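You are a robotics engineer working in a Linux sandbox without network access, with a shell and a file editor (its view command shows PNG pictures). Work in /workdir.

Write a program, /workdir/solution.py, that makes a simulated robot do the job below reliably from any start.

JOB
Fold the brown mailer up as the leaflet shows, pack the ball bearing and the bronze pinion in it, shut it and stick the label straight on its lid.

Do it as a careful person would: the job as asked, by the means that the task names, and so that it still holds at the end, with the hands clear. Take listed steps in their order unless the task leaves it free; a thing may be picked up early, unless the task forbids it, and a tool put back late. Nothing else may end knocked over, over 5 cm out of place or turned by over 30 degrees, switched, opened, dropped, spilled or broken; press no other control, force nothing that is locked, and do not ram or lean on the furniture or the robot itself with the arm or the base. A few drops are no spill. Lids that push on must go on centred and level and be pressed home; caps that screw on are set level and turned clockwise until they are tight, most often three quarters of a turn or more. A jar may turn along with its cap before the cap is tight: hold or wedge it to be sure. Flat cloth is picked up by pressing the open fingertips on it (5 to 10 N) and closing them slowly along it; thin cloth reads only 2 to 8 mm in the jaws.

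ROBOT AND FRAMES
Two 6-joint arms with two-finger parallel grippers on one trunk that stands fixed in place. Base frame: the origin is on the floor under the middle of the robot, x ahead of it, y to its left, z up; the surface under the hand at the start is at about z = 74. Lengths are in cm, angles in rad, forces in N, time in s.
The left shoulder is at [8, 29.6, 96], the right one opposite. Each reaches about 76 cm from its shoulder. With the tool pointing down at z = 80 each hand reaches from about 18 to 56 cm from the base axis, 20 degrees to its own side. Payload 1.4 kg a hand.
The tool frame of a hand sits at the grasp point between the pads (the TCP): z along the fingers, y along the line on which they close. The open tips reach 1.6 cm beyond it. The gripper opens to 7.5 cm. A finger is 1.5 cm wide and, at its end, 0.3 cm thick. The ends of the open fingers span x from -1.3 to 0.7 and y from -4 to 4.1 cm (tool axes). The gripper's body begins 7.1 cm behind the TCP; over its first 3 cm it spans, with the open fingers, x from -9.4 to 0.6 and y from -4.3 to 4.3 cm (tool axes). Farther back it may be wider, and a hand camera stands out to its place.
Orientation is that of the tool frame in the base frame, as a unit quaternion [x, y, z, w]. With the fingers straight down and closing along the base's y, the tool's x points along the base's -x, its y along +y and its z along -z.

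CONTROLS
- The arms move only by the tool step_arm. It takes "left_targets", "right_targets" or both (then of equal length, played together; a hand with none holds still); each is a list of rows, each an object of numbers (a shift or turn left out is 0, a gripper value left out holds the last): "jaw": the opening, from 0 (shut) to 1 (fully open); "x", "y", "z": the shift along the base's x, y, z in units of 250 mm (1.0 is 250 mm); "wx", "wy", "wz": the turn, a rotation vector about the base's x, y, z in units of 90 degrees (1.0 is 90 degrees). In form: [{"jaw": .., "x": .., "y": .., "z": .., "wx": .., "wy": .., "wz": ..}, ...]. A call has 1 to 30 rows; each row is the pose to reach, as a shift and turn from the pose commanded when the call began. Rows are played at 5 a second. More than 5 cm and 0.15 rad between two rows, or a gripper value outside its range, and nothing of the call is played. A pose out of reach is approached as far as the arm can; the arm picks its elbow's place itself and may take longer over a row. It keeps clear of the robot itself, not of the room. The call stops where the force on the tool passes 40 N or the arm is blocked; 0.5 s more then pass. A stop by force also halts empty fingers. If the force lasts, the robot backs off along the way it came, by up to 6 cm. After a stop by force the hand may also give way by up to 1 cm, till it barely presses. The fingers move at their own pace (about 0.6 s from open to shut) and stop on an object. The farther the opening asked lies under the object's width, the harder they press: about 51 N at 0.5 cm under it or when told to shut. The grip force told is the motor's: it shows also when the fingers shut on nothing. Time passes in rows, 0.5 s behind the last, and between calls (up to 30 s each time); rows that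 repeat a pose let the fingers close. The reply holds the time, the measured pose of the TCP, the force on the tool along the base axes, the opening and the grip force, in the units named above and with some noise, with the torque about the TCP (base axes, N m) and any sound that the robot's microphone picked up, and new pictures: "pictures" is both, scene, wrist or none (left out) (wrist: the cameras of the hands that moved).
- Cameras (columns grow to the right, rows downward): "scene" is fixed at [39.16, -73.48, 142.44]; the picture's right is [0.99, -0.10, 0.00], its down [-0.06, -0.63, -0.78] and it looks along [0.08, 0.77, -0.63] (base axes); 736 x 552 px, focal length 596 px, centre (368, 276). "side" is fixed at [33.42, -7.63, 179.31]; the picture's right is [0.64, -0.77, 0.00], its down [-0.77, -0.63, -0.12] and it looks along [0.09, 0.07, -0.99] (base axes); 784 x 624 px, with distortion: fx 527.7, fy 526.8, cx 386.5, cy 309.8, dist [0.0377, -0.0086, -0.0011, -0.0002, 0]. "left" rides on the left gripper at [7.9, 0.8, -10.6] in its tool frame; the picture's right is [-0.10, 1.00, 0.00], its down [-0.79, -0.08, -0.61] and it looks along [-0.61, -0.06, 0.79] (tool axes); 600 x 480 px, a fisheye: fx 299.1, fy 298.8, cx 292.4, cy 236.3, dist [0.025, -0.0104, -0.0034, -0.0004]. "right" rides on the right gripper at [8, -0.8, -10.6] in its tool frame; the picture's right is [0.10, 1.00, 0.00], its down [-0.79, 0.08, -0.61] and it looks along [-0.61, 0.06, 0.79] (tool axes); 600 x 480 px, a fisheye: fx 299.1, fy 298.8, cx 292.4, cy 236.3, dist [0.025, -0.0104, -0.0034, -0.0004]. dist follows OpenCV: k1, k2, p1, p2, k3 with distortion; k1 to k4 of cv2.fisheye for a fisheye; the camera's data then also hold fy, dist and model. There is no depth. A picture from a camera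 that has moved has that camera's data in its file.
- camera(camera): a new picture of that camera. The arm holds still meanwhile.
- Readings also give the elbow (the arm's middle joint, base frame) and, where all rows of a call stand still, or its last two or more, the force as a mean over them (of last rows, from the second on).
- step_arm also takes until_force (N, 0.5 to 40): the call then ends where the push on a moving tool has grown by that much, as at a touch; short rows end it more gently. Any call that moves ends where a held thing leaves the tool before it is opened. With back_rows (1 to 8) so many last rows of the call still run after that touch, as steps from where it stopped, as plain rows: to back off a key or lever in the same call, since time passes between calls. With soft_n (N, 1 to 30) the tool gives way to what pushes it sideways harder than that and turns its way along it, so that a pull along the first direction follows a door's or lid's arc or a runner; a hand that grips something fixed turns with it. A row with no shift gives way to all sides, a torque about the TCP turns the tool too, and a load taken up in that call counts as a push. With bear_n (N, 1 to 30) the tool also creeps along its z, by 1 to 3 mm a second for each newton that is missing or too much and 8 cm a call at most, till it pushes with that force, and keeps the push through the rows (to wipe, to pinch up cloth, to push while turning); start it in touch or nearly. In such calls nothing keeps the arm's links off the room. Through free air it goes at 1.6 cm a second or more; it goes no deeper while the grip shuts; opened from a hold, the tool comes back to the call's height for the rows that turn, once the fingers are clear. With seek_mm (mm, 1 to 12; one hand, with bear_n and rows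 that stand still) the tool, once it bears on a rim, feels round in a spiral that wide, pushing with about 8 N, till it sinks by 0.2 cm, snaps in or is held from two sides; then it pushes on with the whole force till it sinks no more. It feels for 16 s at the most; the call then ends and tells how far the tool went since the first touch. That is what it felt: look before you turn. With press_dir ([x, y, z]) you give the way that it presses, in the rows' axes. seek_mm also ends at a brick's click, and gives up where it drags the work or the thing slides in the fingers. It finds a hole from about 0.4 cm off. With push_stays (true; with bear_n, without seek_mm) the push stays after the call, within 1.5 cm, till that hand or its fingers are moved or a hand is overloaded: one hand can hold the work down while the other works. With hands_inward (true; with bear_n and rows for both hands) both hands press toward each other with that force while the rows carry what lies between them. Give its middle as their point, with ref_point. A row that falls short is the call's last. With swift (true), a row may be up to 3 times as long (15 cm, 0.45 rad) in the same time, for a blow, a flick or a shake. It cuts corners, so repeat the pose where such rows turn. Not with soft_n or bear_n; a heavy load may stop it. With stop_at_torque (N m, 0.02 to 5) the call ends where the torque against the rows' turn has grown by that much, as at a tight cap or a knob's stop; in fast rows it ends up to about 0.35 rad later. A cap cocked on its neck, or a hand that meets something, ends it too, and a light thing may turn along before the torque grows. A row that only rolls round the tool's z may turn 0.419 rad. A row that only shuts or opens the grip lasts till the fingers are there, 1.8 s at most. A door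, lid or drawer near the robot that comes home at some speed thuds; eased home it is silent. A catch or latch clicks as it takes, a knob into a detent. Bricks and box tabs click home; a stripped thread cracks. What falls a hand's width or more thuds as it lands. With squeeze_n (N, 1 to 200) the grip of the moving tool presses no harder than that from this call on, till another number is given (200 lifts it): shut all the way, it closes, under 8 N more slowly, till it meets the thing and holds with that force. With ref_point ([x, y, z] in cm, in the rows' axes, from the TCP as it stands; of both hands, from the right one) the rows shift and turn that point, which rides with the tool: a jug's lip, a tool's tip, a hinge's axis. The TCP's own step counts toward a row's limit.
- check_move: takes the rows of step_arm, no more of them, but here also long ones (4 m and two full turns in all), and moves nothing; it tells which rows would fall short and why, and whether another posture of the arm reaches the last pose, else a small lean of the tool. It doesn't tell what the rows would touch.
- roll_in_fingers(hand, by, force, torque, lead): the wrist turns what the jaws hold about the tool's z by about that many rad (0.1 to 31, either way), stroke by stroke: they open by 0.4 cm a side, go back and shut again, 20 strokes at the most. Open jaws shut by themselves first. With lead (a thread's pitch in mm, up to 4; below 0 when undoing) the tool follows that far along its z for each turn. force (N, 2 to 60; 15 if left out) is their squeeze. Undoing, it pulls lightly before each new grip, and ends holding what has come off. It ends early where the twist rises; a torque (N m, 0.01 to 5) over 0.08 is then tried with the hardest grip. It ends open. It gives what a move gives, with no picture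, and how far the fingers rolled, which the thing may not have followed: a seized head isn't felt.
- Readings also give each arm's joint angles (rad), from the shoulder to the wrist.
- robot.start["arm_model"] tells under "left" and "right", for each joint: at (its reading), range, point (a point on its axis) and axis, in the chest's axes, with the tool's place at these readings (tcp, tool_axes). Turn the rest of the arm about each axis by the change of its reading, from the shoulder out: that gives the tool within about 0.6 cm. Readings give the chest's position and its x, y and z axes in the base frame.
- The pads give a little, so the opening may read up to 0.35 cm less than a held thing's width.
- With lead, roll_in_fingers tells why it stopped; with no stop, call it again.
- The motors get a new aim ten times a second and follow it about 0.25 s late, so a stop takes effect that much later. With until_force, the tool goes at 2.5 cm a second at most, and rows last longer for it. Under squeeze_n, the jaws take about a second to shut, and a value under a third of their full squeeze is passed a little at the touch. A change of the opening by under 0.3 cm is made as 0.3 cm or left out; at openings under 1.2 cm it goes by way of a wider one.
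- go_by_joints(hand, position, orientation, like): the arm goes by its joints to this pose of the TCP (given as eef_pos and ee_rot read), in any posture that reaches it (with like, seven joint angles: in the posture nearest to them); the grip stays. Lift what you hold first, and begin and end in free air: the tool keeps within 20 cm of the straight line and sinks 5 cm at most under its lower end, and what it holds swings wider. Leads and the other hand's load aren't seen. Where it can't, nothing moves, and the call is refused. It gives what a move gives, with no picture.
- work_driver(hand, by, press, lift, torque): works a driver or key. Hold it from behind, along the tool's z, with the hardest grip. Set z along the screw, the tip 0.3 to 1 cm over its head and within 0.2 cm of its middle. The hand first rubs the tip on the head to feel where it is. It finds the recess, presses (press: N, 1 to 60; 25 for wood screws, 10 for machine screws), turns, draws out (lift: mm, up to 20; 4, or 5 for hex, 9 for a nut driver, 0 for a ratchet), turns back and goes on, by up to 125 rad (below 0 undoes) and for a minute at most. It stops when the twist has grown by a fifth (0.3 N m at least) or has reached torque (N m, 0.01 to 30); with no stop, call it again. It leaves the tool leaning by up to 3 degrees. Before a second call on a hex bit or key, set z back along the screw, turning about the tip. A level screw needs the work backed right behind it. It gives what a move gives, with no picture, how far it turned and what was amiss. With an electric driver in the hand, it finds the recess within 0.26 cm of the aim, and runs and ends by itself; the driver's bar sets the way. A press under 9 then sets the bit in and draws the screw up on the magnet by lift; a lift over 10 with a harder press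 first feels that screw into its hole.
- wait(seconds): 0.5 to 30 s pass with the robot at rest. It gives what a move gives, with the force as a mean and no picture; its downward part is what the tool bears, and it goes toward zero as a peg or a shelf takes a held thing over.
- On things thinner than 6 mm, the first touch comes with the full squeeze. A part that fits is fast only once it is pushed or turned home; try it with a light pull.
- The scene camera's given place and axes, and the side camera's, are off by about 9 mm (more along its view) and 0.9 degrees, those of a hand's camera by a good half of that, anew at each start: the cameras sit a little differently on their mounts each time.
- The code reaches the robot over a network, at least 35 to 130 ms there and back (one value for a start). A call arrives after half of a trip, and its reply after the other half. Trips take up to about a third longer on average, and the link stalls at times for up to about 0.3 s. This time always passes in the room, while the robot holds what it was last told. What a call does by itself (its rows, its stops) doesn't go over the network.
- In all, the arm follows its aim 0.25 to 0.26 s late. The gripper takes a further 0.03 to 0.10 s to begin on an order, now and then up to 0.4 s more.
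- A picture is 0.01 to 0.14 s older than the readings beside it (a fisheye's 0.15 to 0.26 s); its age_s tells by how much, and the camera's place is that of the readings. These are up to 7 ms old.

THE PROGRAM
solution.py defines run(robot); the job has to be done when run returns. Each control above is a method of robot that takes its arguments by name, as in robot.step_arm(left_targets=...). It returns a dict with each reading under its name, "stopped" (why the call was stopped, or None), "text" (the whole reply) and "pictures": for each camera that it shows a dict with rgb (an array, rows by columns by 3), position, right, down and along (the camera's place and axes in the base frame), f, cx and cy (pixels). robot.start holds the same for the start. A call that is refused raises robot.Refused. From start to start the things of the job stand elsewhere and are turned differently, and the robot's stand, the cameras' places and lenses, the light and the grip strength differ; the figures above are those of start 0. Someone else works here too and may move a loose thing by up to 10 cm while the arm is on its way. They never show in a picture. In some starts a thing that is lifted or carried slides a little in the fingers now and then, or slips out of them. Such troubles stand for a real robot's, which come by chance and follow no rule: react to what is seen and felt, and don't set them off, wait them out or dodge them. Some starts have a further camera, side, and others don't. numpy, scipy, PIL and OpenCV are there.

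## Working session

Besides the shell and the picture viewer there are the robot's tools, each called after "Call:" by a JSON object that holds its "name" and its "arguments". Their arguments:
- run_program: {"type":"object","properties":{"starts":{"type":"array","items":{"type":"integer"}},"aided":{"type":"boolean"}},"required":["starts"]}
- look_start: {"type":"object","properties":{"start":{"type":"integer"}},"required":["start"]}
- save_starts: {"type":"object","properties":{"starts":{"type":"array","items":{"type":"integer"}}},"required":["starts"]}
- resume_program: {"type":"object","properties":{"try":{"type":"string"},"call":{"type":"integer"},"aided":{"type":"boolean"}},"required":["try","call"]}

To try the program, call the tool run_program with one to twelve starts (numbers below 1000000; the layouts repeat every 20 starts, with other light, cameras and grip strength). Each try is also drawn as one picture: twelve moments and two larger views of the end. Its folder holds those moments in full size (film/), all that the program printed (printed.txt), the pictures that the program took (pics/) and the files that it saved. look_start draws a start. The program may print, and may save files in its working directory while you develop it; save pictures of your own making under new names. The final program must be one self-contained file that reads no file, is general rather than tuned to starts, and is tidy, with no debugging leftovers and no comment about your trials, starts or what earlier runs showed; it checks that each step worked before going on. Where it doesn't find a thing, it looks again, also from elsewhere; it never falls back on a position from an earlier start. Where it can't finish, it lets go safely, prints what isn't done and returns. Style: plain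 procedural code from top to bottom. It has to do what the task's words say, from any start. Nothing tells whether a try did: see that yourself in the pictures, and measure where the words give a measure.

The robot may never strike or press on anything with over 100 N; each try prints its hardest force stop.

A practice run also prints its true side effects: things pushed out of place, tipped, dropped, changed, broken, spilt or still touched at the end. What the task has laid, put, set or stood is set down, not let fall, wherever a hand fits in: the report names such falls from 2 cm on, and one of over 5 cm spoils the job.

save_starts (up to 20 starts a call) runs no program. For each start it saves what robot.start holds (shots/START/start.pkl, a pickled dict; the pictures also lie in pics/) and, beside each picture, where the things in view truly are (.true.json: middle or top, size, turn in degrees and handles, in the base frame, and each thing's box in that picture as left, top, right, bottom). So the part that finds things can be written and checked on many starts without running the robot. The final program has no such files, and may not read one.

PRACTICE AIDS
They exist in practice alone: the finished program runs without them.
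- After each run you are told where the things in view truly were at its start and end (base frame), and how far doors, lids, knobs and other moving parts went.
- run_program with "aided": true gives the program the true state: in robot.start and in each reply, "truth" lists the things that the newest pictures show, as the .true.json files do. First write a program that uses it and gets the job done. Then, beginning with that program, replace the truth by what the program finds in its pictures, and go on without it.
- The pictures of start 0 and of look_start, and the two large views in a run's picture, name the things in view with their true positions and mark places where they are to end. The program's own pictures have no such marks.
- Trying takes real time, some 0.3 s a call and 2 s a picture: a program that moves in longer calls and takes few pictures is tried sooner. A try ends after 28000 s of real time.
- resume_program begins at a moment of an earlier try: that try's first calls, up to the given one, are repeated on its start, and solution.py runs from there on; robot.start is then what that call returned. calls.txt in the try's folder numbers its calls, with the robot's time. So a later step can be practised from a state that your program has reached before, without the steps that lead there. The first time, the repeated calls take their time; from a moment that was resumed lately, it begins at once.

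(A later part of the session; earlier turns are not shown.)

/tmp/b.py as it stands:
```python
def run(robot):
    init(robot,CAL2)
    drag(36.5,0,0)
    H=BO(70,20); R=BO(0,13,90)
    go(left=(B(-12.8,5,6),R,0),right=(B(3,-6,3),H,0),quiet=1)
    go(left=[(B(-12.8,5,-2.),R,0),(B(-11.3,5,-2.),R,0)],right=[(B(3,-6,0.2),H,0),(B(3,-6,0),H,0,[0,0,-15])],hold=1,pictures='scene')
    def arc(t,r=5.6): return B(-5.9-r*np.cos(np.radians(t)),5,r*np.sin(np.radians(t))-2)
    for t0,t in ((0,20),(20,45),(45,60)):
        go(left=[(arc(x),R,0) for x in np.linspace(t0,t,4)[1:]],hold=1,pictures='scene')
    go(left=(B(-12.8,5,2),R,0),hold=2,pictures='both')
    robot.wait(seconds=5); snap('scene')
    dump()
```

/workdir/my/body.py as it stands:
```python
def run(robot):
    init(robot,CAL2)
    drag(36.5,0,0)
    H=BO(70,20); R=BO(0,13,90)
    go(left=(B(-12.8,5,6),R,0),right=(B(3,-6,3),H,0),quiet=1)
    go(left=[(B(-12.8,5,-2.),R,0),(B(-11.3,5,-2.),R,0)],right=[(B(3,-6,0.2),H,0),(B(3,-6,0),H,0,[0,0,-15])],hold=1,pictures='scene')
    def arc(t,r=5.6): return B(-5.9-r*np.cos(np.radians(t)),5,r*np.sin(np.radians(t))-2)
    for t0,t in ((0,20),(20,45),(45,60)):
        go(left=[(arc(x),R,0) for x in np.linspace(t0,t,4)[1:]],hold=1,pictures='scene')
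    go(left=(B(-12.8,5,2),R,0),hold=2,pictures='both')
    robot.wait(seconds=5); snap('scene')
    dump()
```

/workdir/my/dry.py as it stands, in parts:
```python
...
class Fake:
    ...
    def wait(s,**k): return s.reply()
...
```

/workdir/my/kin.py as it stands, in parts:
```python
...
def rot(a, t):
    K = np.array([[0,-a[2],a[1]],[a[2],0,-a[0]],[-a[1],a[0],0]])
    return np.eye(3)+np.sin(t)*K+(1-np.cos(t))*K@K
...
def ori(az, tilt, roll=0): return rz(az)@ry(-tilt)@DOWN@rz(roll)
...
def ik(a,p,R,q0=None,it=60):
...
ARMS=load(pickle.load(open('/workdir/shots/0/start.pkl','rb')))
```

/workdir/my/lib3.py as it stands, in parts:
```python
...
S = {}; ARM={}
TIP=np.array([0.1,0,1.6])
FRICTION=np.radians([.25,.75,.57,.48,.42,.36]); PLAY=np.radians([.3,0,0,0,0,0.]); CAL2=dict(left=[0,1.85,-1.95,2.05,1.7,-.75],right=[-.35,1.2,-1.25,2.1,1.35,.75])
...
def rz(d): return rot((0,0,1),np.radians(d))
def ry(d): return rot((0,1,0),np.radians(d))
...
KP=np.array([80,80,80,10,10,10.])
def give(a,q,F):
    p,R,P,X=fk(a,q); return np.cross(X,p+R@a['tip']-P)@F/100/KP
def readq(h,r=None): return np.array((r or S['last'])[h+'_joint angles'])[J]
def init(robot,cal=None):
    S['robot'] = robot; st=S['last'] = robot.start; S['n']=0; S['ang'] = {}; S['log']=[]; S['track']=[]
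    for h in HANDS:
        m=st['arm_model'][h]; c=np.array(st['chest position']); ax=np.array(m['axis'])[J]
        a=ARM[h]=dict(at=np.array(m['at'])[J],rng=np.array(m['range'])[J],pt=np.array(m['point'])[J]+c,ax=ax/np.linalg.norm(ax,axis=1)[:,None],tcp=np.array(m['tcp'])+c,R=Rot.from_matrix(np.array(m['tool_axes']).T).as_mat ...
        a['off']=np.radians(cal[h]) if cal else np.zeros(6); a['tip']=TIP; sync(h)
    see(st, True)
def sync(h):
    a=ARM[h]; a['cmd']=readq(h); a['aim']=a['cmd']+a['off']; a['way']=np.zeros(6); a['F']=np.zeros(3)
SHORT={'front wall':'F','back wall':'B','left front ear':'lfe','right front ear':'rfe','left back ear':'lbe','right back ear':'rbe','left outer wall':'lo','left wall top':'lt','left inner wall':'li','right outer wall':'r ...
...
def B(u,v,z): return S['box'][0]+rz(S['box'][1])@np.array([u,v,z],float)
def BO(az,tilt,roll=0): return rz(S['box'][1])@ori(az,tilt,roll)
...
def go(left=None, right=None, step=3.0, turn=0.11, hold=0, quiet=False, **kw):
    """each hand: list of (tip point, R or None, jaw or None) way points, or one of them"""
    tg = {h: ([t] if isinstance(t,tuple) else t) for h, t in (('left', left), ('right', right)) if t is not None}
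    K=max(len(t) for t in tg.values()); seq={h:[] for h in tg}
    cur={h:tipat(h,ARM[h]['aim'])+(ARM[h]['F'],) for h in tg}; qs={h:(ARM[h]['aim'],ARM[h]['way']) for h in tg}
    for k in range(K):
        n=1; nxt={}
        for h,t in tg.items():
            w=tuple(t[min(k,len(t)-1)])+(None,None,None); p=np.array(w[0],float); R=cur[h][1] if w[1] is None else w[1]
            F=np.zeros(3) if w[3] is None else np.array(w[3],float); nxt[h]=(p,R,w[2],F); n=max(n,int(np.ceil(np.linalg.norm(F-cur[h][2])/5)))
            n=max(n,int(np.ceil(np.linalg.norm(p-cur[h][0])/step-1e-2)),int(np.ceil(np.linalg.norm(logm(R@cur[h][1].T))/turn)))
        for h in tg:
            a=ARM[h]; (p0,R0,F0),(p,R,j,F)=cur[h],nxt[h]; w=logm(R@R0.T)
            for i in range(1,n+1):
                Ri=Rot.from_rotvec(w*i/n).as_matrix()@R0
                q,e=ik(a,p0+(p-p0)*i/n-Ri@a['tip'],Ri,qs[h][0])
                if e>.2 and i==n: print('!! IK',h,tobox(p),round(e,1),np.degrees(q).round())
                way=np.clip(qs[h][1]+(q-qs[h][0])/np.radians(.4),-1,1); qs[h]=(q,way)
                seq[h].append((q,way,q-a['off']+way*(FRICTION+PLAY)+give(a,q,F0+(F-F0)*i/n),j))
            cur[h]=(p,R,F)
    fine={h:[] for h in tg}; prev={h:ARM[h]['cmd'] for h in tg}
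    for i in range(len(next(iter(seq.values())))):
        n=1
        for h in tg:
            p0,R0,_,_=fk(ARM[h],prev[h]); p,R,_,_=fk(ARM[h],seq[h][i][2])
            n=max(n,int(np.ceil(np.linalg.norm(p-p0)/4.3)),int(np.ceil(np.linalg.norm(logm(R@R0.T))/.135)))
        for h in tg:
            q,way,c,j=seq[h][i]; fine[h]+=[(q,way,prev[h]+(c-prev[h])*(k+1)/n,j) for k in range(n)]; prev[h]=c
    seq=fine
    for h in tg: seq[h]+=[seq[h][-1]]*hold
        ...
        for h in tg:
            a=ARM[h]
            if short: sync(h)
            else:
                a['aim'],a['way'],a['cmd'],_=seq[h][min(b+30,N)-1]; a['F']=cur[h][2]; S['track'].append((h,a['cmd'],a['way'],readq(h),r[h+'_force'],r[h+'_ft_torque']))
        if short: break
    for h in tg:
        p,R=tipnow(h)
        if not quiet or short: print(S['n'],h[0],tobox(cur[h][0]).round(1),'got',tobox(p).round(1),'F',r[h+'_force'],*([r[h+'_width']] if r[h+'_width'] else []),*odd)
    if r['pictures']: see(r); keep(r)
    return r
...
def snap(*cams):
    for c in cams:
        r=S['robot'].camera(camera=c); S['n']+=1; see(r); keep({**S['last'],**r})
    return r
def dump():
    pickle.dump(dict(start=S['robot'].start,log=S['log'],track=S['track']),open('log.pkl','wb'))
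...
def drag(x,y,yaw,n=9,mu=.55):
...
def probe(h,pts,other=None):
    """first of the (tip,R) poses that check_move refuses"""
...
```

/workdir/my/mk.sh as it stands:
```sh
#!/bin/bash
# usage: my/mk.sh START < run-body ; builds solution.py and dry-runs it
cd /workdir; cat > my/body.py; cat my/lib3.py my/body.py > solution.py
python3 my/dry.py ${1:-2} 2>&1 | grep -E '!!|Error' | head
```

Call:
{"name": "run_program", "arguments": {"starts": [2], "aided": true}}

```text
start 2: the program ran to its end; ended at 28 s after 14 calls; force stops 0; side effects: rp box is still touched; picture: runs/017_start2/film.png
truly, at the start (base frame, cm): brown mailer middle [43.0, -0.7, 74.1], turned -83.0 degrees; ball bearing middle [45.4, 35.4, 76.0], turned -93.0 degrees; brown mailer inside top [43.4, -0.7, 74.3], turned -83.0 degrees; bronze pinion middle [55.4, 35.0, 76.0], turned -93.0 degrees; label middle [47.3, -33.3, 81.5], turned -70.0 degrees; brown mailer right front ear middle [35.6, -13.3, 74.1], turned to -0.0 degrees (shut 90.0, open 0.0); brown mailer front wall middle [34.1, -1.8, 74.1], turned to 0.0 degrees (shut 90.0, open 0.0); brown mailer right outer wall middle [44.4, -13.0, 74.1], turned to -0.0 degrees (shut 90.0, open 0.0); brown mailer right wall top middle [44.8, -16.4, 74.1], turned to 0.0 degrees (shut 90.0, open 0.0); brown mailer right inner wall middle [45.2, -19.7, 74.1], turned to 0.0 degrees (shut 90.0, open 0.0); brown mailer left front ear middle [32.9, 9.8, 74.1], turned to -0.0 degrees (shut 90.0, open 0.0); brown mailer right back ear middle [53.1, -11.2, 74.1], turned to 0.0 degrees (shut 90.0, open 0.0); brown mailer back wall middle [51.9, 0.3, 74.1], turned to -0.0 degrees (shut 90.0, open 0.0); brown mailer left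 outer wall middle [41.5, 11.6, 74.1], turned to -0.0 degrees (shut 90.0, open 0.0); label feeder middle [51.5, -31.7, 77.7], turned -70.0 degrees; brown mailer left wall top middle [41.1, 15.0, 74.1], turned to 0.0 degrees (shut 90.0, open 0.0)
truly, at the end (base frame, cm): brown mailer middle [37.9, 0.1, 74.1], turned -90.0 degrees; ball bearing middle [45.4, 35.4, 76.0], turned -93.0 degrees; brown mailer inside top [38.3, 0.1, 74.3], turned -90.0 degrees; bronze pinion middle [55.4, 35.0, 76.0], turned -93.0 degrees; label middle [47.3, -33.3, 81.5], turned -70.0 degrees; brown mailer right outer wall middle [37.9, -12.3, 74.2], turned to 0.0 degrees (shut 90.0, open 0.0); brown mailer front wall middle [29.0, 0.2, 74.2], turned to 0.5 degrees (shut 90.0, open 0.0); brown mailer right back ear middle [46.7, -11.5, 74.2], turned to 0.0 degrees (shut 90.0, open 0.0); brown mailer left front ear middle [29.2, 11.8, 74.2], turned to 0.0 degrees (shut 90.0, open 0.0); brown mailer back wall middle [46.9, 0.1, 74.1], turned to 0.0 degrees (shut 90.0, open 0.0); brown mailer right wall top middle [37.8, -15.7, 74.2], turned to 0.0 degrees (shut 90.0, open 0.0); brown mailer right front ear middle [29.0, -11.4, 74.2], turned to 0.0 degrees (shut 90.0, open 0.0); brown mailer right inner wall middle [37.8, -19.0, 74.2], turned to 0.0 degrees (shut 90.0, open 0.0); brown mailer right lid wing middle [55.7, -10.4, 74.2], turned to 0.0 degrees (shut 90.0, open 0.0); brown mailer left outer wall middle [38.0, 12.5, 74.2], turned to 0.0 degrees (shut 90.0, open 0.0); brown mailer lid middle [55.7, 0.1, 74.1], turned to 0.0 degrees (shut 90.0, open 0.0)
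truly, parts that move: brown mailer right front ear turns from 90 (shut) to 0 (open) degrees: -0 at the start, -0 to -0 on the way, 0 at the end; brown mailer front wall turns from 90 (shut) to 0 (open) degrees: 0 at the start, 0 to 6.1 on the way, 0.5 at the end; brown mailer right outer wall turns from 90 (shut) to 0 (open) degrees: -0 at the start, -0 to -0 on the way, 0 at the end; brown mailer right wall top turns from 90 (shut) to 0 (open) degrees: 0 at the start, 0 to 0 on the way, 0 at the end; brown mailer right inner wall turns from 90 (shut) to 0 (open) degrees: 0 at the start, 0 to 0 on the way, 0 at the end; brown mailer left front ear turns from 90 (shut) to 0 (open) degrees: -0 at the start, -0 to -0 on the way, 0 at the end; brown mailer right back ear turns from 90 (shut) to 0 (open) degrees: 0 at the start, 0 to 0 on the way, 0 at the end; brown mailer back wall turns from 90 (shut) to 0 (open) degrees: -0 at the start, -0 to -0 on the way, 0 at the end
   TRUE [43.0, -0.7, 74.1] 7 t0 
4 l [0. 9. 0.] got [-1.1  9.1 -0.1] F [5.4, -1.5, 8.2]
4 r [ 0. -9.  0.] got [-0.5 -9.   0.1] F [7.3, -0.4, 9.4]
   TRUE [37.5, -0.1, 74.1] 3 t0 
   TRUE [37.5, -0.1, 74.2] 2 t0 
8 l [-11.3   5.   -2. ] got [-12.4   5.4  -2.1] F [-5.5, 2.1, 3.5]
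8 r [ 3. -6.  0.] got [ 2.6 -6.2 -0.1] F [-0.4, 0.8, 18.5]
   TRUE [37.6, -0.1, 74.1] 2 t0 
9 l [-11.2   5.   -0.1] got [-12.1   5.7  -0.6] F [-1.7, 0.3, -3.0]
   TRUE [37.7, 0.0, 74.1] 1 t0 F=6 
10 l [-9.9  5.   2. ] got [-10.    4.9   2. ] F [-0.6, 1.0, -0.9]
   TRUE [37.9, 0.1, 74.1] 0 t0 
11 l [-8.7  5.   2.8] got [-8.9  4.9  2.8] F [-1.5, 0.1, -1.2]
   TRUE [37.9, 0.1, 74.1] 0 t0 
12 l [-12.8   5.    2. ] got [-12.9   5.2   1.9] F [1.7, -2.0, -1.4]
   TRUE [37.9, 0.1, 74.1] 0 t0 
   TRUE [37.9, 0.1, 74.1] 0 t0
```

```bash
cd /workdir
my/mk.sh 2 <<'E'
def run(robot):
    init(robot,CAL2); S['say']=0
    drag(36.5,0,0); S['say']=1
    H=BO(90,30,90); R=BO(0,30,90); ARM['left']['tip']=np.array([.1,-3.75,1.6])
    go(left=(B(-12.6,5,6),R,1),right=(B(0,-6,3),H,0),quiet=1)
    go(left=[(B(-12.6,5,-1.5),R,1),(B(-11.2,5,-1.5),R,1)],right=[(B(0,-6,0.2),H,0),(B(0,-6,0),H,0,[0,0,-20])],hold=1,pictures='scene')
    def arc(t):
        c,s=np.cos(np.radians(t)),np.sin(np.radians(t)); r=np.interp(t,[0,50],[6.1,6.3]); d=np.interp(t,[0,50,130],[1.7,1.7,1.7])
        return (B(-5.9-r*c,5,r*s)+R[:,2]*d,R,1,rz(S['box'][1])@np.array([np.interp(t,[0,45],[2,2.5]),0,np.interp(t,[0,60],[2.5,1])]))
    for t0,t in ((0,10),(10,25),(25,50)):
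        go(left=[arc(x) for x in np.linspace(t0,t,5)],hold=1,pictures='scene')
    go(left=(B(-12.,5,2),R,1),hold=2,pictures='both')
    robot.wait(seconds=5); snap('scene')
    def arc(t,r=5): return (B(-5.9-r*np.cos(np.radians(t)),5,r*np.sin(np.radians(t))),R,1,rz(S['box'][1])@np.array([2.5*np.sin(np.radians(t)),0,2.5*np.cos(np.radians(t))]))
    for T in (90,120):
        go(left=[arc(x) for x in np.arange(40,T+1,10)],hold=2,pictures='scene')
        go(left=[arc(x)[:3] for x in (T,T-20,50,35)],hold=2,pictures='scene')
    robot.wait(seconds=10); snap('scene')
    dump()
E
```

```text
(no output)
```

Call:
{"name": "run_program", "arguments": {"starts": [2], "aided": true}}

```text
start 2: the program ran to its end; ended at 49 s after 20 calls; force stops 0; side effects: rp box is still touched; picture: runs/018_start2/film.png
truly, at the start (base frame, cm): brown mailer middle [43.0, -0.7, 74.1], turned -83.0 degrees; ball bearing middle [45.4, 35.4, 76.0], turned -93.0 degrees; brown mailer inside top [43.4, -0.7, 74.3], turned -83.0 degrees; bronze pinion middle [55.4, 35.0, 76.0], turned -93.0 degrees; label middle [47.3, -33.3, 81.5], turned -70.0 degrees; brown mailer right front ear middle [35.6, -13.3, 74.1], turned to -0.0 degrees (shut 90.0, open 0.0); brown mailer front wall middle [34.1, -1.8, 74.1], turned to 0.0 degrees (shut 90.0, open 0.0); brown mailer right outer wall middle [44.4, -13.0, 74.1], turned to -0.0 degrees (shut 90.0, open 0.0); brown mailer right wall top middle [44.8, -16.4, 74.1], turned to 0.0 degrees (shut 90.0, open 0.0); brown mailer right inner wall middle [45.2, -19.7, 74.1], turned to 0.0 degrees (shut 90.0, open 0.0); brown mailer left front ear middle [32.9, 9.8, 74.1], turned to -0.0 degrees (shut 90.0, open 0.0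); brown mailer right back ear middle [53.1, -11.2, 74.1], turned to 0.0 degrees (shut 90.0, open 0.0); brown mailer back wall middle [51.9, 0.3, 74.1], turned to -0.0 degrees (shut 90.0, open 0.0); brown mailer left outer wall middle [41.5, 11.6, 74.1], turned to -0.0 degrees (shut 90.0, open 0.0); label feeder middle [51.5, -31.7, 77.7], turned -70.0 degrees; brown mailer left wall top middle [41.1, 15.0, 74.1], turned to 0.0 degrees (shut 90.0, open 0.0)
truly, at the end (base frame, cm): brown mailer middle [38.0, 0.0, 74.1], turned -92.0 degrees; ball bearing middle [45.4, 35.4, 76.0], turned -93.0 degrees; brown mailer inside top [38.4, 0.0, 74.3], turned -92.0 degrees; bronze pinion middle [55.4, 35.0, 76.0], turned -93.0 degrees; label middle [47.3, -33.3, 81.5], turned -70.0 degrees; brown mailer right outer wall middle [37.6, -12.4, 74.2], turned to 0.0 degrees (shut 90.0, open 0.0); brown mailer front wall middle [30.1, 0.3, 76.4], turned to 49.2 degrees (shut 90.0, open 0.0); brown mailer left front ear middle [30.5, 11.9, 76.4], turned to 0.0 degrees (shut 90.0, open 0.0); brown mailer right wall top middle [37.5, -15.7, 74.2], turned to 0.0 degrees (shut 90.0, open 0.0); brown mailer right front ear middle [29.8, -11.3, 76.4], turned to 0.0 degrees (shut 90.0, open 0.0); brown mailer right back ear middle [46.4, -11.8, 74.2], turned to 0.0 degrees (shut 90.0, open 0.0); brown mailer back wall middle [46.9, -0.2, 74.1], turned to 0.0 degrees (shut 90.0, open 0.0); brown mailer right inner wall middle [37.4, -19.1, 74.2], turned to 0.0 degrees (shut 90.0, open 0.0); brown mailer left outer wall middle [38.4, 12.4, 74.1], turned to -0.0 degrees (shut 90.0, open 0.0); brown mailer left wall top middle [38.5, 15.8, 74.2], turned to 0.0 degrees (shut 90.0, open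 0.0); brown mailer left inner wall middle [38.6, 19.1, 74.2], turned to 0.0 degrees (shut 90.0, open 0.0)
truly, parts that move: brown mailer right front ear turns from 90 (shut) to 0 (open) degrees: -0 at the start, -0 to -0 on the way, 0 at the end; brown mailer front wall turns from 90 (shut) to 0 (open) degrees: 0 at the start, 0 to 98.6 on the way, 49.2 at the end; brown mailer right outer wall turns from 90 (shut) to 0 (open) degrees: -0 at the start, -0 to -0 on the way, 0 at the end; brown mailer right wall top turns from 90 (shut) to 0 (open) degrees: 0 at the start, 0 to 0 on the way, 0 at the end; brown mailer right inner wall turns from 90 (shut) to 0 (open) degrees: 0 at the start, 0 to 0 on the way, 0 at the end; brown mailer left front ear turns from 90 (shut) to 0 (open) degrees: -0 at the start, -0 to -0 on the way, 0 at the end; brown mailer right back ear turns from 90 (shut) to 0 (open) degrees: 0 at the start, 0 to 0 on the way, 0 at the end; brown mailer back wall turns from 90 (shut) to 0 (open) degrees: -0 at the start, -0 to -0 on the way, 0 at the end
   TRUE [43.0, -0.7, 74.1] 7 t0 
4 l [0. 9. 0.] got [-1.2  9.1 -0.1] F [5.9, -1.7, 8.9]
4 r [ 0. -9.  0.] got [-0.6 -9.   0.1] F [3.6, 0.6, 11.8]
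8 l [-11.2   5.   -1.5] got [-11.5   5.1  -1.8] F [-2.4, 1.9, 1.1] 7.5
8 r [-0. -6.  0.] got [-0.2 -6.4 -0.4] F [-1.1, 0.4, 21.3]
   TRUE [37.2, -0.1, 74.1] 2 t0 
9 l [-11.1   5.   -0.4] got [-11.3   5.2  -0.4] F [-3.3, -0.1, -4.1] 7.5
   TRUE [37.2, -0.1, 74.1] 2 t0 F=11 
10 l [-10.7   5.    1.1] got [-10.9   5.3   0.8] F [-1.2, 0.4, -5.9] 7.5
   TRUE [37.3, 0.0, 74.1] 1 t0 F=22 
11 l [-9.1  5.   3.4] got [-9.4  5.4  2.9] F [-2.8, 1.0, -4.9] 7.5
   TRUE [37.3, 0.0, 74.1] 1 t0 F=46 
12 l [-12.   5.   2.] got [-12.2   5.1   1.7] F [0.5, 0.1, 1.0] 7.5
   TRUE [37.3, 0.0, 74.1] 1 t0 F=20 
   TRUE [37.3, 0.0, 74.1] 1 t0 F=20 
14 l [-5.9  5.   5. ] got [-7.   5.8  4.6] F [-6.6, 1.2, 0.5] 7.5
   TRUE [38.0, 0.0, 74.1] -2 t0 F=66 
15 l [-10.    5.    2.9] got [-10.1   5.2   2.9] F [0.0, -0.3, 2.3] 7.5
   TRUE [38.0, 0.0, 74.1] -2 t0 F=32 
16 l [-3.4  5.   4.3] got [-4.3  5.   4.1] F [-4.9, 0.9, 2.2] 7.5
   TRUE [38.0, 0.0, 74.1] -2 t0 F=99 
17 l [-10.    5.    2.9] got [-10.    5.    2.9] F [1.3, -0.1, 1.1] 7.5
   TRUE [38.0, 0.0, 74.1] -2 t0 F=49 
   TRUE [38.0, 0.0, 74.1] -2 t0 F=49
```

```bash
cd /workdir
cat >> my/lib3.py <<'E'
def BF(u,v,z): return rz(S['box'][1])@np.array([u,v,z],float)
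def cs(t): return np.cos(np.radians(t)),np.sin(np.radians(t))
def frontlift():
    H=BO(90,30,90); R=BO(0,30,90); ARM['left']['tip']=np.array([.1,-3.75,1.6])
    go(left=(B(-12.6,5,6),R,1),right=(B(3.5,-6,3),H,0),quiet=1)
    go(left=[(B(-12.6,5,-1.5),R,1),(B(-11.2,5,-1.5),R,1)],right=[(B(3.5,-6,0.2),H,0),(B(3.5,-6,0),H,0,[0,0,-20])],quiet=1)
    def arc(t):
        c,s=cs(t); r=6.1
        return (B(-5.9-r*c,5,r*s)+R[:,2]*1.7,R,1,BF(np.interp(t,[0,45],[2,2.5]),0,np.interp(t,[0,60],[3.5,2.5])))
    go(left=[arc(x) for x in np.linspace(0,60,13)],hold=1,quiet=1)
E
my/mk.sh 2 <<'E'
def run(robot):
    init(robot,CAL2); S['say']=0
    drag(36.5,0,0); S['say']=1
    frontlift(); R=BO(0,30,90)
    def arc(t,r=5,f=3.5):
        c,s=cs(t); return (B(-5.9-r*c-.3*s,5,r*s+.15-.3*c),R,1,BF(f*s,0,f*c))
    t0=70
    for T,w in ((130,0),(130,20),(180,0),(180,20)):
        go(left=[arc(x) for x in np.arange(t0,T+1,10)],hold=2,pictures='scene')
        if w: print(robot.wait(seconds=w)['left_force'])
        go(left=[arc(x,f=0) for x in np.arange(T,39,-10)],hold=2,pictures='scene',quiet=1); t0=50
    robot.wait(seconds=20); snap('scene')
    dump()
E
```

```text
(no output)
```

Call:
{"name": "run_program", "arguments": {"starts": [2], "aided": true}}

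```text
start 2: the program ran to its end; ended at 109 s after 21 calls; force stops 0; side effects: rp box is still touched; picture: runs/019_start2/film.png
truly, at the start (base frame, cm): brown mailer middle [43.0, -0.7, 74.1], turned -83.0 degrees; ball bearing middle [45.4, 35.4, 76.0], turned -93.0 degrees; brown mailer inside top [43.4, -0.7, 74.3], turned -83.0 degrees; bronze pinion middle [55.4, 35.0, 76.0], turned -93.0 degrees; label middle [47.3, -33.3, 81.5], turned -70.0 degrees; brown mailer right front ear middle [35.6, -13.3, 74.1], turned to -0.0 degrees (shut 90.0, open 0.0); brown mailer front wall middle [34.1, -1.8, 74.1], turned to 0.0 degrees (shut 90.0, open 0.0); brown mailer right outer wall middle [44.4, -13.0, 74.1], turned to -0.0 degrees (shut 90.0, open 0.0); brown mailer right wall top middle [44.8, -16.4, 74.1], turned to 0.0 degrees (shut 90.0, open 0.0); brown mailer right inner wall middle [45.2, -19.7, 74.1], turned to 0.0 degrees (shut 90.0, open 0.0); brown mailer left front ear middle [32.9, 9.8, 74.1], turned to -0.0 degrees (shut 90.0, open 0.0); brown mailer right back ear middle [53.1, -11.2, 74.1], turned to 0.0 degrees (shut 90.0, open 0.0); brown mailer back wall middle [51.9, 0.3, 74.1], turned to -0.0 degrees (shut 90.0, open 0.0); brown mailer left outer wall middle [41.5, 11.6, 74.1], turned to -0.0 degrees (shut 90.0, open 0.0); label feeder middle [51.5, -31.7, 77.7], turned -70.0 degrees; brown mailer left wall top middle [41.1, 15.0, 74.1], turned to 0.0 degrees (shut 90.0, open 0.0)
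truly, at the end (base frame, cm): brown mailer middle [39.0, 0.8, 74.1], turned -98.0 degrees; ball bearing middle [45.4, 35.4, 76.0], turned -93.0 degrees; brown mailer inside top [39.4, 0.7, 74.3], turned -98.0 degrees; bronze pinion middle [55.4, 35.0, 76.0], turned -93.0 degrees; label middle [47.3, -33.3, 81.5], turned -70.0 degrees; brown mailer front wall middle [30.7, 2.0, 75.8], turned to 33.9 degrees (shut 90.0, open 0.0); brown mailer right outer wall middle [37.3, -11.5, 74.2], turned to 0.6 degrees (shut 90.0, open 0.0); brown mailer right back ear middle [46.1, -12.0, 74.2], turned to 0.1 degrees (shut 90.0, open 0.0); brown mailer back wall middle [47.9, -0.5, 74.1], turned to 0.0 degrees (shut 90.0, open 0.0); brown mailer right wall top middle [36.8, -14.8, 74.2], turned to 0.0 degrees (shut 90.0, open 0.0); brown mailer left front ear middle [32.4, 13.5, 75.8], turned to 0.0 degrees (shut 90.0, open 0.0); brown mailer right inner wall middle [36.3, -18.1, 74.3], turned to -0.0 degrees (shut 90.0, open 0.0); brown mailer right front ear middle [29.1, -9.5, 75.8], turned to 0.0 degrees (shut 90.0, open 0.0); brown mailer right lid wing middle [55.2, -12.1, 74.2], turned to 0.0 degrees (shut 90.0, open 0.0); brown mailer left outer wall middle [40.8, 13.1, 74.1], turned to -0.0 degrees (shut 90.0, open 0.0); brown mailer lid middle [56.6, -1.7, 74.1], turned to -0.0 degrees (shut 90.0, open 0.0)
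truly, parts that move: brown mailer right front ear turns from 90 (shut) to 0 (open) degrees: -0 at the start, -0 to -0 on the way, 0 at the end; brown mailer front wall turns from 90 (shut) to 0 (open) degrees: 0 at the start, 0 to 69.9 on the way, 33.9 at the end; brown mailer right outer wall turns from 90 (shut) to 0 (open) degrees: -0 at the start, -0 to 0.9 on the way, 0.6 at the end; brown mailer right wall top turns from 90 (shut) to 0 (open) degrees: 0 at the start, 0 to 0 on the way, 0 at the end; brown mailer right inner wall turns from 90 (shut) to 0 (open) degrees: 0 at the start, 0 to 0 on the way, -0 at the end; brown mailer left front ear turns from 90 (shut) to 0 (open) degrees: -0 at the start, -0 to -0 on the way, 0 at the end; brown mailer right back ear turns from 90 (shut) to 0 (open) degrees: 0 at the start, 0 to 0.1 on the way, 0.1 at the end; brown mailer back wall turns from 90 (shut) to 0 (open) degrees: -0 at the start, -0 to 3.3 on the way, 0 at the end
   TRUE [43.0, -0.7, 74.1] 7 t0 
4 l [0. 9. 0.] got [-1.2  9.1 -0.1] F [6.6, -2.3, 8.7]
4 r [ 0. -9.  0.] got [-0.5 -9.   0.1] F [5.9, 1.9, 9.2]
10 l [-2.9  5.   4.2] got [-4.5  6.8  3.2] F [-4.7, 0.7, 0.7] 7.5
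   TRUE [39.0, 0.8, 74.1] -8 t0 F=70 ro=1 
   TRUE [39.0, 0.8, 74.1] -8 t0 F=34 ro=1 
12 l [-2.9  5.   4.2] got [-2.1  4.9  4. ] F [-2.1, 1.8, 1.1] 7.5
   TRUE [39.0, 0.8, 74.1] -8 t0 ro=1 F=34 
[-3.0, 0.9, 0.5]
   TRUE [39.0, 0.8, 74.1] -8 t0 F=34 ro=1 
14 l [-0.9  5.   0.5] got [-1.8  5.4  0. ] F [-2.4, 0.9, 4.1] 7.5
   TRUE [39.0, 0.8, 74.1] -8 t0 ro=1 F=34 
   TRUE [39.0, 0.8, 74.1] -8 t0 F=34 ro=1 
16 l [-0.9  5.   0.5] got [-1.7  5.4  0. ] F [-2.4, 1.9, 3.8] 7.5
   TRUE [39.0, 0.8, 74.1] -8 t0 ro=1 F=34 
[-2.1, 1.6, 3.6]
   TRUE [39.0, 0.8, 74.1] -8 t0 F=34 ro=1 
   TRUE [39.0, 0.8, 74.1] -8 t0 F=34 ro=1
```

```bash
cd /workdir
python3 - <<'E'
s=open('/workdir/my/lib3.py').read()
s=s.replace("return np.cross(X,p+R@a['tip']-P)@F/100/KP","return (np.cross(X,p+R@a['tip']-P)@F[:3]+X@F[3:])/100/KP")
s=s.replace("a['F']=np.zeros(3)","a['F']=np.zeros(6)")
s=s.replace("F=np.zeros(3) if w[3] is None else np.array(w[3],float);","F=np.zeros(6) if w[3] is None else np.r_[w[3],0,0,0.][:6];")
s=s.replace("np.linalg.norm(F-cur[h][2])/5","np.linalg.norm((F-cur[h][2])[:3])/5")
s=s.replace("'F',r[h+'_force'],","'F',r[h+'_force'],*([r[h+'_ft_torque']] if S.get('torque') else []),")
s=s.replace("seq[h].append((q,way,q-a['off']+way*(FRICTION+PLAY)+give(a,q,F0+(F-F0)*i/n),j))","ji=j if j is None or not S.get('ramp') or a.get('jaw') is None else a['jaw']+(j-a['jaw'])*i/n\n                seq[h].append((q,way,q-a['off']+way*(FRICTION+PLAY)+give(a,q,F0+(F-F0)*i/n),ji))")
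s=s.replace("            cur[h]=(p,R,F)\n","            cur[h]=(p,R,F)\n            if j is not None: a['jaw']=j\n")
a=s.index('def frontlift')
s=s[:a]+'''def fing(p,R,jaw,side,F=None):
    """way point that puts one fingertip at p"""
    d=R[:,1]*side*3.75*jaw; F=np.zeros(3) if F is None else np.array(F,float)
    return (p-d,R,jaw,np.r_[F,np.cross(d,F)])
def frontlift(v=4):
    H=BO(90,30,90); R=BO(0,30,90)
    go(left=fing(B(-12.6,v,6),R,1,-1),right=(B(-1,-7,3),H,0),quiet=1)
    go(left=[fing(B(-12.6,v,-1.5),R,1,-1),fing(B(-11.2,v,-1.5),R,1,-1)],right=[(B(-1,-7,0.2),H,0),(B(-1,-7,0),H,0,[0,0,-20])],quiet=1)
    def arc(t,jaw=1):
        c,s=cs(t); r=6.1
        return fing(B(-5.9-r*c,v,r*s)+R[:,2]*2.2,R,jaw,-1,BF(np.interp(t,[0,45],[2,2.8]),0,np.interp(t,[0,60],[3.5,2.5])))
    go(left=[arc(x) for x in np.linspace(0,55,12)]+[arc(55,j) for j in np.linspace(.9,0,10)],hold=3,pictures='scene')
    go(right=[(B(-1,-7,0),H,0),(B(-1,-20,10),H,0)],quiet=1)
'''
open('/workdir/my/lib3.py','w').write(s)
E
my/mk.sh 2 <<'E'
def run(robot):
    init(robot,CAL2); S['say']=0
    drag(36.5,0,0); S['say']=1; S['torque']=1
    frontlift()
    def pin(t,jaw=0,m=22,f=4,r=3.9):
        c,s=cs(t); R=BO(0,90-t,90); d=BF(-r*c,0,r*s); F=np.array([0,0,-f])
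        return (B(-5.9,4,.1)+d,R,jaw,np.r_[F,BF(0,m,0)-np.cross(d,F)])
    for T,w in ((90,0),(120,0),(120,25),(135,0)):
        go(left=[pin(x) for x in np.arange(60,T+1,7.5)],hold=3,pictures='scene')
        if w: r=robot.wait(seconds=w); print(r['left_force'],r['left_ft_torque'])
        go(left=[pin(x,m=0) for x in np.arange(T,59,-7.5)]+[pin(60,.6,0,0)],hold=4,pictures='scene',quiet=1)
        go(left=pin(60,0,0,0),hold=4,quiet=1)
    dump()
E
```

```text
!! IK left [-4.41  4.    3.7 ] 1.6 [ 38.  73.  36.  85.  74. -47.]
!! IK left [-3.95  4.    3.48] 6.4 [ 36.  89.   5.  85.  70. -51.]
!! IK left [-3.95  4.    3.48] 6.2 [ 36.  87.  10.  85.  70. -51.]
!! IK left [-4.41  4.    3.7 ] 1.6 [ 38.  73.  36.  85.  74. -47.]
!! IK left [-4.41  4.    3.7 ] 1.6 [ 38.  73.  36.  85.  74. -47.]
!! IK left [-3.95  4.    3.48] 6.4 [ 36.  89.   5.  85.  70. -51.]
!! IK left [-3.95  4.    3.48] 6.2 [ 36.  87.  10.  85.  70. -51.]
!! IK left [-4.41  4.    3.7 ] 1.6 [ 38.  73.  36.  85.  74. -47.]
!! IK left [-4.41  4.    3.7 ] 1.6 [ 38.  73.  36.  85.  74. -47.]
!! IK left [-3.95  4.    3.48] 6.4 [ 36.  89.   5.  85.  70. -51.]
```

```bash
cd /workdir/my; cat > t7.py <<'E'
from kin import *
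a=ARMS['left']
for x0 in (31.5,35):
 for v in (-4,2,7):
  s=f'x{x0} v{v}: '
  for phi in (0,15,30,45):
    q=a['at']; best=0
    for t in range(60,181,5):
        R=ori(0,90-t,90); R=rot(R[:,1],np.radians(-phi))@R
        if t==60 and phi==30 and v==2 and x0==35: print(R[:,2],R[:,0])
        p=np.array([x0-3.9*np.cos(np.radians(t)),v,74+3.9*np.sin(np.radians(t))])-R[:,2]*1.6
        q,e=ik(a,p,R,q)
        if e<.3 and (np.abs(q-a['rng'].T)>.1).all(): best=t; qq=q
    s+=f' phi{phi}:{best} {np.degrees(qq).round().astype(int)}'
  print(s)
E
python3 t7.py
```

```text
x31.5 v-4:  phi0:105 [ 51  65  49  76  78 -40] phi15:120 [ 42  69  46  78  59 -47] phi30:130 [ 36  69  53  72  43 -49] phi45:145 [ 30  76  51  73  26 -48]
x31.5 v2:  phi0:115 [ 43  64  55  80  73 -50] phi15:125 [ 36  65  57  79  58 -56] phi30:135 [ 29  69  57  80  43 -60] phi45:145 [ 24  73  59  79  28 -61]
x31.5 v7:  phi0:120 [ 37  61  63  81  73 -57] phi15:125 [ 30  59  69  76  60 -61] phi30:135 [ 23  65  66  80  45 -67] phi45:140 [ 18  65  73  75  33 -69]
x35 v-4:  phi0:100 [ 49  67  44  76  82 -41] phi15:115 [ 41  72  37  80  62 -48] phi30:125 [ 35  72  44  75  46 -50] phi45:140 [ 29  81  37  79  28 -49]
[ 0.43 -0.5  -0.75] [ 0.25  0.87 -0.43]
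x35 v2:  phi0:110 [ 42  66  49  80  77 -50] phi15:120 [ 34  67  49  80  61 -56] phi30:130 [ 28  72  48  82  45 -60] phi45:135 [ 23  68  61  71  32 -59]
x35 v7:  phi0:115 [ 36  63  57  81  76 -57] phi15:120 [ 29  60  63  76  63 -62] phi30:130 [ 22  67  58  81  48 -67] phi45:135 [ 17  67  65  77  35 -69]
```

```bash
cd /workdir; python3 - <<'E'
s=open('/workdir/my/lib3.py').read()
s=s.replace("def frontlift(v=4):\n    H=BO(90,30,90); R=BO(0,30,90)","def FR(t,phi=28): return BO(0,90-t,90)@ry(-phi)\ndef frontlift(v=3):\n    H=BO(90,30,90); R=FR(60)")
s=s.replace("r*s)+R[:,2]*2.2,R,jaw","r*s)+FR(60,0)[:,2]*2.2,R,jaw")
open('/workdir/my/lib3.py','w').write(s)
E
sed -i 's/R=BO(0,90-t,90)/R=FR(t)/; s/B(-5.9,4,.1)/B(-5.9,3,.1)/' my/body.py; cp my/body.py /tmp/b.py; my/mk.sh 2 < /tmp/b.py; cd my; python3 -c "
from kin import *
print((ori(0,30,90)@ry(-28))[:,2])"
```

```text
!! IK left [-3.14  3.    2.86] 8.1 [ 26.  86.  18.  85.  43. -55.]
!! IK left [-3.14  3.    2.86] 8.1 [ 26.  86.  18.  85.  43. -55.]
[ 0.44 -0.47 -0.76]
```

```bash
cd /workdir; sed -i 's/(135,0))/(128,0))/' /tmp/b.py; my/mk.sh 2 < /tmp/b.py; echo done
```

```text
done
```

Call:
{"name": "run_program", "arguments": {"starts": [2], "aided": true}}

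```text
start 2: the program ran to its end; ended at 93 s after 23 calls; force stops 0; side effects: none; picture: runs/020_start2/film.png
truly, at the start (base frame, cm): brown mailer middle [43.0, -0.7, 74.1], turned -83.0 degrees; ball bearing middle [45.4, 35.4, 76.0], turned -93.0 degrees; brown mailer inside top [43.4, -0.7, 74.3], turned -83.0 degrees; bronze pinion middle [55.4, 35.0, 76.0], turned -93.0 degrees; label middle [47.3, -33.3, 81.5], turned -70.0 degrees; brown mailer right front ear middle [35.6, -13.3, 74.1], turned to -0.0 degrees (shut 90.0, open 0.0); brown mailer front wall middle [34.1, -1.8, 74.1], turned to 0.0 degrees (shut 90.0, open 0.0); brown mailer right outer wall middle [44.4, -13.0, 74.1], turned to -0.0 degrees (shut 90.0, open 0.0); brown mailer right wall top middle [44.8, -16.4, 74.1], turned to 0.0 degrees (shut 90.0, open 0.0); brown mailer right inner wall middle [45.2, -19.7, 74.1], turned to 0.0 degrees (shut 90.0, open 0.0); brown mailer left front ear middle [32.9, 9.8, 74.1], turned to -0.0 degrees (shut 90.0, open 0.0); brown mailer right back ear middle [53.1, -11.2, 74.1], turned to 0.0 degrees (shut 90.0, open 0.0); brown mailer back wall middle [51.9, 0.3, 74.1], turned to -0.0 degrees (shut 90.0, open 0.0); brown mailer left outer wall middle [41.5, 11.6, 74.1], turned to -0.0 degrees (shut 90.0, open 0.0); label feeder middle [51.5, -31.7, 77.7], turned -70.0 degrees; brown mailer left wall top middle [41.1, 15.0, 74.1], turned to 0.0 degrees (shut 90.0, open 0.0)
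truly, at the end (base frame, cm): brown mailer middle [37.7, -0.2, 74.2], turned -88.0 degrees; ball bearing middle [45.4, 35.4, 76.0], turned -93.0 degrees; brown mailer inside top [38.1, -0.2, 74.3], turned -88.0 degrees; bronze pinion middle [55.4, 35.0, 76.0], turned -93.0 degrees; label middle [47.3, -33.3, 81.5], turned -70.0 degrees; brown mailer front wall middle [28.8, -0.6, 74.2], turned to -0.2 degrees (shut 90.0, open 0.0); brown mailer left front ear middle [28.4, 11.0, 74.2], turned to 1.1 degrees (shut 90.0, open 0.0); brown mailer right inner wall middle [38.4, -19.3, 74.2], turned to 0.0 degrees (shut 90.0, open 0.0); brown mailer right wall top middle [38.3, -16.0, 74.2], turned to 0.0 degrees (shut 90.0, open 0.0); brown mailer left outer wall middle [37.2, 12.2, 74.2], turned to -0.0 degrees (shut 90.0, open 0.0); brown mailer right outer wall middle [38.2, -12.6, 74.2], turned to -0.0 degrees (shut 90.0, open 0.0); brown mailer left wall top middle [37.0, 15.6, 74.2], turned to 0.0 degrees (shut 90.0, open 0.0); brown mailer right front ear middle [29.3, -12.2, 74.2], turned to 0.0 degrees (shut 90.0, open 0.0); brown mailer left inner wall middle [36.9, 18.9, 74.2], turned to 0.0 degrees (shut 90.0, open 0.0); brown mailer right back ear middle [47.0, -11.4, 74.2], turned to 0.0 degrees (shut 90.0, open 0.0); brown mailer back wall middle [46.6, 0.2, 74.2], turned to 0.0 degrees (shut 90.0, open 0.0)
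truly, parts that move: brown mailer right front ear turns from 90 (shut) to 0 (open) degrees: -0 at the start, -0 to -0 on the way, 0 at the end; brown mailer front wall turns from 90 (shut) to 0 (open) degrees: 0 at the start, -0.9 to 0 on the way, -0.2 at the end; brown mailer right outer wall turns from 90 (shut) to 0 (open) degrees: -0 at the start, -0.1 to -0 on the way, -0 at the end; brown mailer right wall top turns from 90 (shut) to 0 (open) degrees: 0 at the start, 0 to 0 on the way, 0 at the end; brown mailer right inner wall turns from 90 (shut) to 0 (open) degrees: 0 at the start, 0 to 0 on the way, 0 at the end; brown mailer left front ear turns from 90 (shut) to 0 (open) degrees: -0 at the start, -0 to 1.1 on the way, 1.1 at the end; brown mailer right back ear turns from 90 (shut) to 0 (open) degrees: 0 at the start, 0 to 0 on the way, 0 at the end; brown mailer back wall turns from 90 (shut) to 0 (open) degrees: -0 at the start, -0 to -0 on the way, 0 at the end
   TRUE [43.0, -0.7, 74.1] 7 t0 
4 l [0. 9. 0.] got [-1.1  9.1 -0.1] F [5.4, -1.8, 7.5]
4 r [ 0. -9.  0.] got [-0.5 -9.1  0.1] F [5.9, -0.3, 10.0]
8 l [-8.   3.   0.4] got [-9.6  3.   5.4] F [-0.4, 0.4, 1.1] [-0.01, 0.06, 0.01] 7.5 left hand out of reach, approached as far as the arm can: row 2 (row 2: the arm would meet the robot's body; short by 2.6 cm and 0.0 rad)
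8 r [-1. -7.  0.] got [-1.  -7.3  1. ] F [1.1, 0.4, 0.2] [-0.05, 0.04, 0.03] left hand out of reach, approached as far as the arm can: row 2 (row 2: the arm would meet the robot's body; short by 2.6 cm and 0.0 rad)
9 l [-8.3  3.   3.1] got [-6.6  2.4  4.5] F [1.0, -0.3, 0.8] [0.06, 0.01, 0.0]
   TRUE [37.7, -0.2, 74.2] 2 t0 F=-1 lfe=1 
11 l [-5.9  3.   4. ] got [-7.7  4.7  2.4] F [-2.0, 1.6, -0.1] [-0.04, -0.03, 0.03]
   TRUE [37.7, -0.2, 74.2] 2 t0 lfe=1 
   TRUE [37.7, -0.2, 74.2] 2 t0 lfe=1 
14 l [-4.   3.   3.5] got [-4.3  4.   2. ] F [-2.5, 1.7, 1.2] [0.04, -0.06, 0.03]
   TRUE [37.7, -0.2, 74.2] 2 t0 lfe=1 
   TRUE [37.7, -0.2, 74.2] 2 t0 lfe=1 
17 l [-4.   3.   3.5] got [-4.3  3.9  2. ] F [-3.1, 0.8, 0.5] [-0.03, -0.05, 0.03]
   TRUE [37.7, -0.2, 74.2] 2 t0 lfe=1 
[-3.6, 1.5, 0.1] [0.01, -0.03, -0.02]
   TRUE [37.7, -0.2, 74.2] 2 t0 lfe=1 
20 l [-3.5  3.   3.2] got [-3.6  3.7  1.6] F [-3.2, 1.1, 0.8] [0.04, 0.01, 0.01]
   TRUE [37.7, -0.2, 74.2] 2 t0 lfe=1 
   TRUE [37.7, -0.2, 74.2] 2 t0 lfe=1
```

```bash
cd /workdir; cp my/body.py my/body_pinch.py; cat my/lib3.py > solution.py; cat >> solution.py <<'E'
import re
def run(robot):
    init(robot,CAL2); g=np.random.default_rng(0); out=[]
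    go(left=(np.array([38,22,88.]),ori(-20,15),0),right=(np.array([38,-22,88.]),ori(20,15),0),quiet=1)
    def pick(h,p):
        k=1 if h=='left' else -1
        while 1:
            R=ori(-k*g.uniform(-10,110),g.uniform(0,55),g.uniform(-110,110))
            qs=[ik(ARM[h],x-R@TIP,R,ARM[h]['cmd'],40) for x in p]
            if max(e for q,e in qs)<.1: return R
    for i in range(330):
        if i<110:
            P=np.linspace([36,g.uniform(0,14),g.uniform(71,84)],[16,0,0],30); P[:,1:]=P[0,1:]; R=pick('left',P[[0,15,-1]]); O=None
        else:
            P=np.linspace([g.uniform(28,48),24,g.uniform(75,88)],[0,-8,0],30); P[:,[0,2]]=P[0,[0,2]]; R=pick('left',P[[0,15,-4]])
            o=np.array([g.uniform(30,45),g.uniform(-10,0),g.uniform(74,82)]); O=[(o,pick('right',[o]))]*30
        out.append(([(p,R) for p in P],O,probe('left',[(p,R) for p in P],O)))
    pickle.dump(dict(out=out,cmd={h:ARM[h]['cmd'] for h in HANDS}),open('probe.pkl','wb'))
E
```

```text
(no output)
```

Call:
{"name": "run_program", "arguments": {"starts": [2], "aided": true}}

```text
start 2: the program ran to its end; ended at 32 s after 331 calls; force stops 0; side effects: none; picture: runs/021_start2/film.png
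truly, at the start (base frame, cm): brown mailer middle [43.0, -0.7, 74.1], turned -83.0 degrees; ball bearing middle [45.4, 35.4, 76.0], turned -93.0 degrees; brown mailer inside top [43.4, -0.7, 74.3], turned -83.0 degrees; bronze pinion middle [55.4, 35.0, 76.0], turned -93.0 degrees; label middle [47.3, -33.3, 81.5], turned -70.0 degrees; brown mailer right front ear middle [35.6, -13.3, 74.1], turned to -0.0 degrees (shut 90.0, open 0.0); brown mailer front wall middle [34.1, -1.8, 74.1], turned to 0.0 degrees (shut 90.0, open 0.0); brown mailer right outer wall middle [44.4, -13.0, 74.1], turned to -0.0 degrees (shut 90.0, open 0.0); brown mailer right wall top middle [44.8, -16.4, 74.1], turned to 0.0 degrees (shut 90.0, open 0.0); brown mailer right inner wall middle [45.2, -19.7, 74.1], turned to 0.0 degrees (shut 90.0, open 0.0); brown mailer left front ear middle [32.9, 9.8, 74.1], turned to -0.0 degrees (shut 90.0, open 0.0); brown mailer right back ear middle [53.1, -11.2, 74.1], turned to 0.0 degrees (shut 90.0, open 0.0); brown mailer back wall middle [51.9, 0.3, 74.1], turned to -0.0 degrees (shut 90.0, open 0.0); brown mailer left outer wall middle [41.5, 11.6, 74.1], turned to -0.0 degrees (shut 90.0, open 0.0); label feeder middle [51.5, -31.7, 77.7], turned -70.0 degrees; brown mailer left wall top middle [41.1, 15.0, 74.1], turned to 0.0 degrees (shut 90.0, open 0.0)
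truly, at the end (base frame, cm): brown mailer middle [43.0, -0.7, 74.1], turned -83.0 degrees; ball bearing middle [45.4, 35.4, 76.0], turned -93.0 degrees; brown mailer inside top [43.4, -0.7, 74.3], turned -83.0 degrees; bronze pinion middle [55.4, 35.0, 76.0], turned -93.0 degrees; label middle [47.3, -33.3, 81.5], turned -70.0 degrees; brown mailer left inner wall middle [40.7, 18.3, 74.1], turned to 0.0 degrees (shut 90.0, open 0.0); brown mailer left wall top middle [41.1, 15.0, 74.1], turned to 0.0 degrees (shut 90.0, open 0.0); brown mailer right inner wall middle [45.2, -19.7, 74.1], turned to 0.0 degrees (shut 90.0, open 0.0); brown mailer right front ear middle [35.6, -13.3, 74.1], turned to -0.0 degrees (shut 90.0, open 0.0); brown mailer right wall top middle [44.8, -16.4, 74.1], turned to 0.0 degrees (shut 90.0, open 0.0); brown mailer left outer wall middle [41.5, 11.6, 74.1], turned to -0.0 degrees (shut 90.0, open 0.0); brown mailer right outer wall middle [44.4, -13.0, 74.1], turned to -0.0 degrees (shut 90.0, open 0.0); brown mailer left front ear middle [32.9, 9.8, 74.1], turned to -0.0 degrees (shut 90.0, open 0.0); label feeder middle [51.5, -31.7, 77.7], turned -70.0 degrees; brown mailer left back ear middle [50.4, 11.9, 74.1], turned to 0.0 degrees (shut 90.0, open 0.0); parts board middle [50.4, 35.2, 74.6], turned -93.0 degrees
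truly, parts that move: brown mailer right front ear turns from 90 (shut) to 0 (open) degrees: -0 at the start, -0 to -0 on the way, -0 at the end; brown mailer front wall turns from 90 (shut) to 0 (open) degrees: 0 at the start, 0 to 0 on the way, 0 at the end; brown mailer right outer wall turns from 90 (shut) to 0 (open) degrees: -0 at the start, -0 to -0 on the way, -0 at the end; brown mailer right wall top turns from 90 (shut) to 0 (open) degrees: 0 at the start, 0 to 0 on the way, 0 at the end; brown mailer right inner wall turns from 90 (shut) to 0 (open) degrees: 0 at the start, 0 to 0 on the way, 0 at the end; brown mailer left front ear turns from 90 (shut) to 0 (open) degrees: -0 at the start, -0 to -0 on the way, -0 at the end; brown mailer right back ear turns from 90 (shut) to 0 (open) degrees: 0 at the start, 0 to 0 on the way, 0 at the end; brown mailer back wall turns from 90 (shut) to 0 (open) degrees: -0 at the start, -0 to -0 on the way, -0 at the end
   TRUE [43.0, -0.7, 74.1] 7 t0
```

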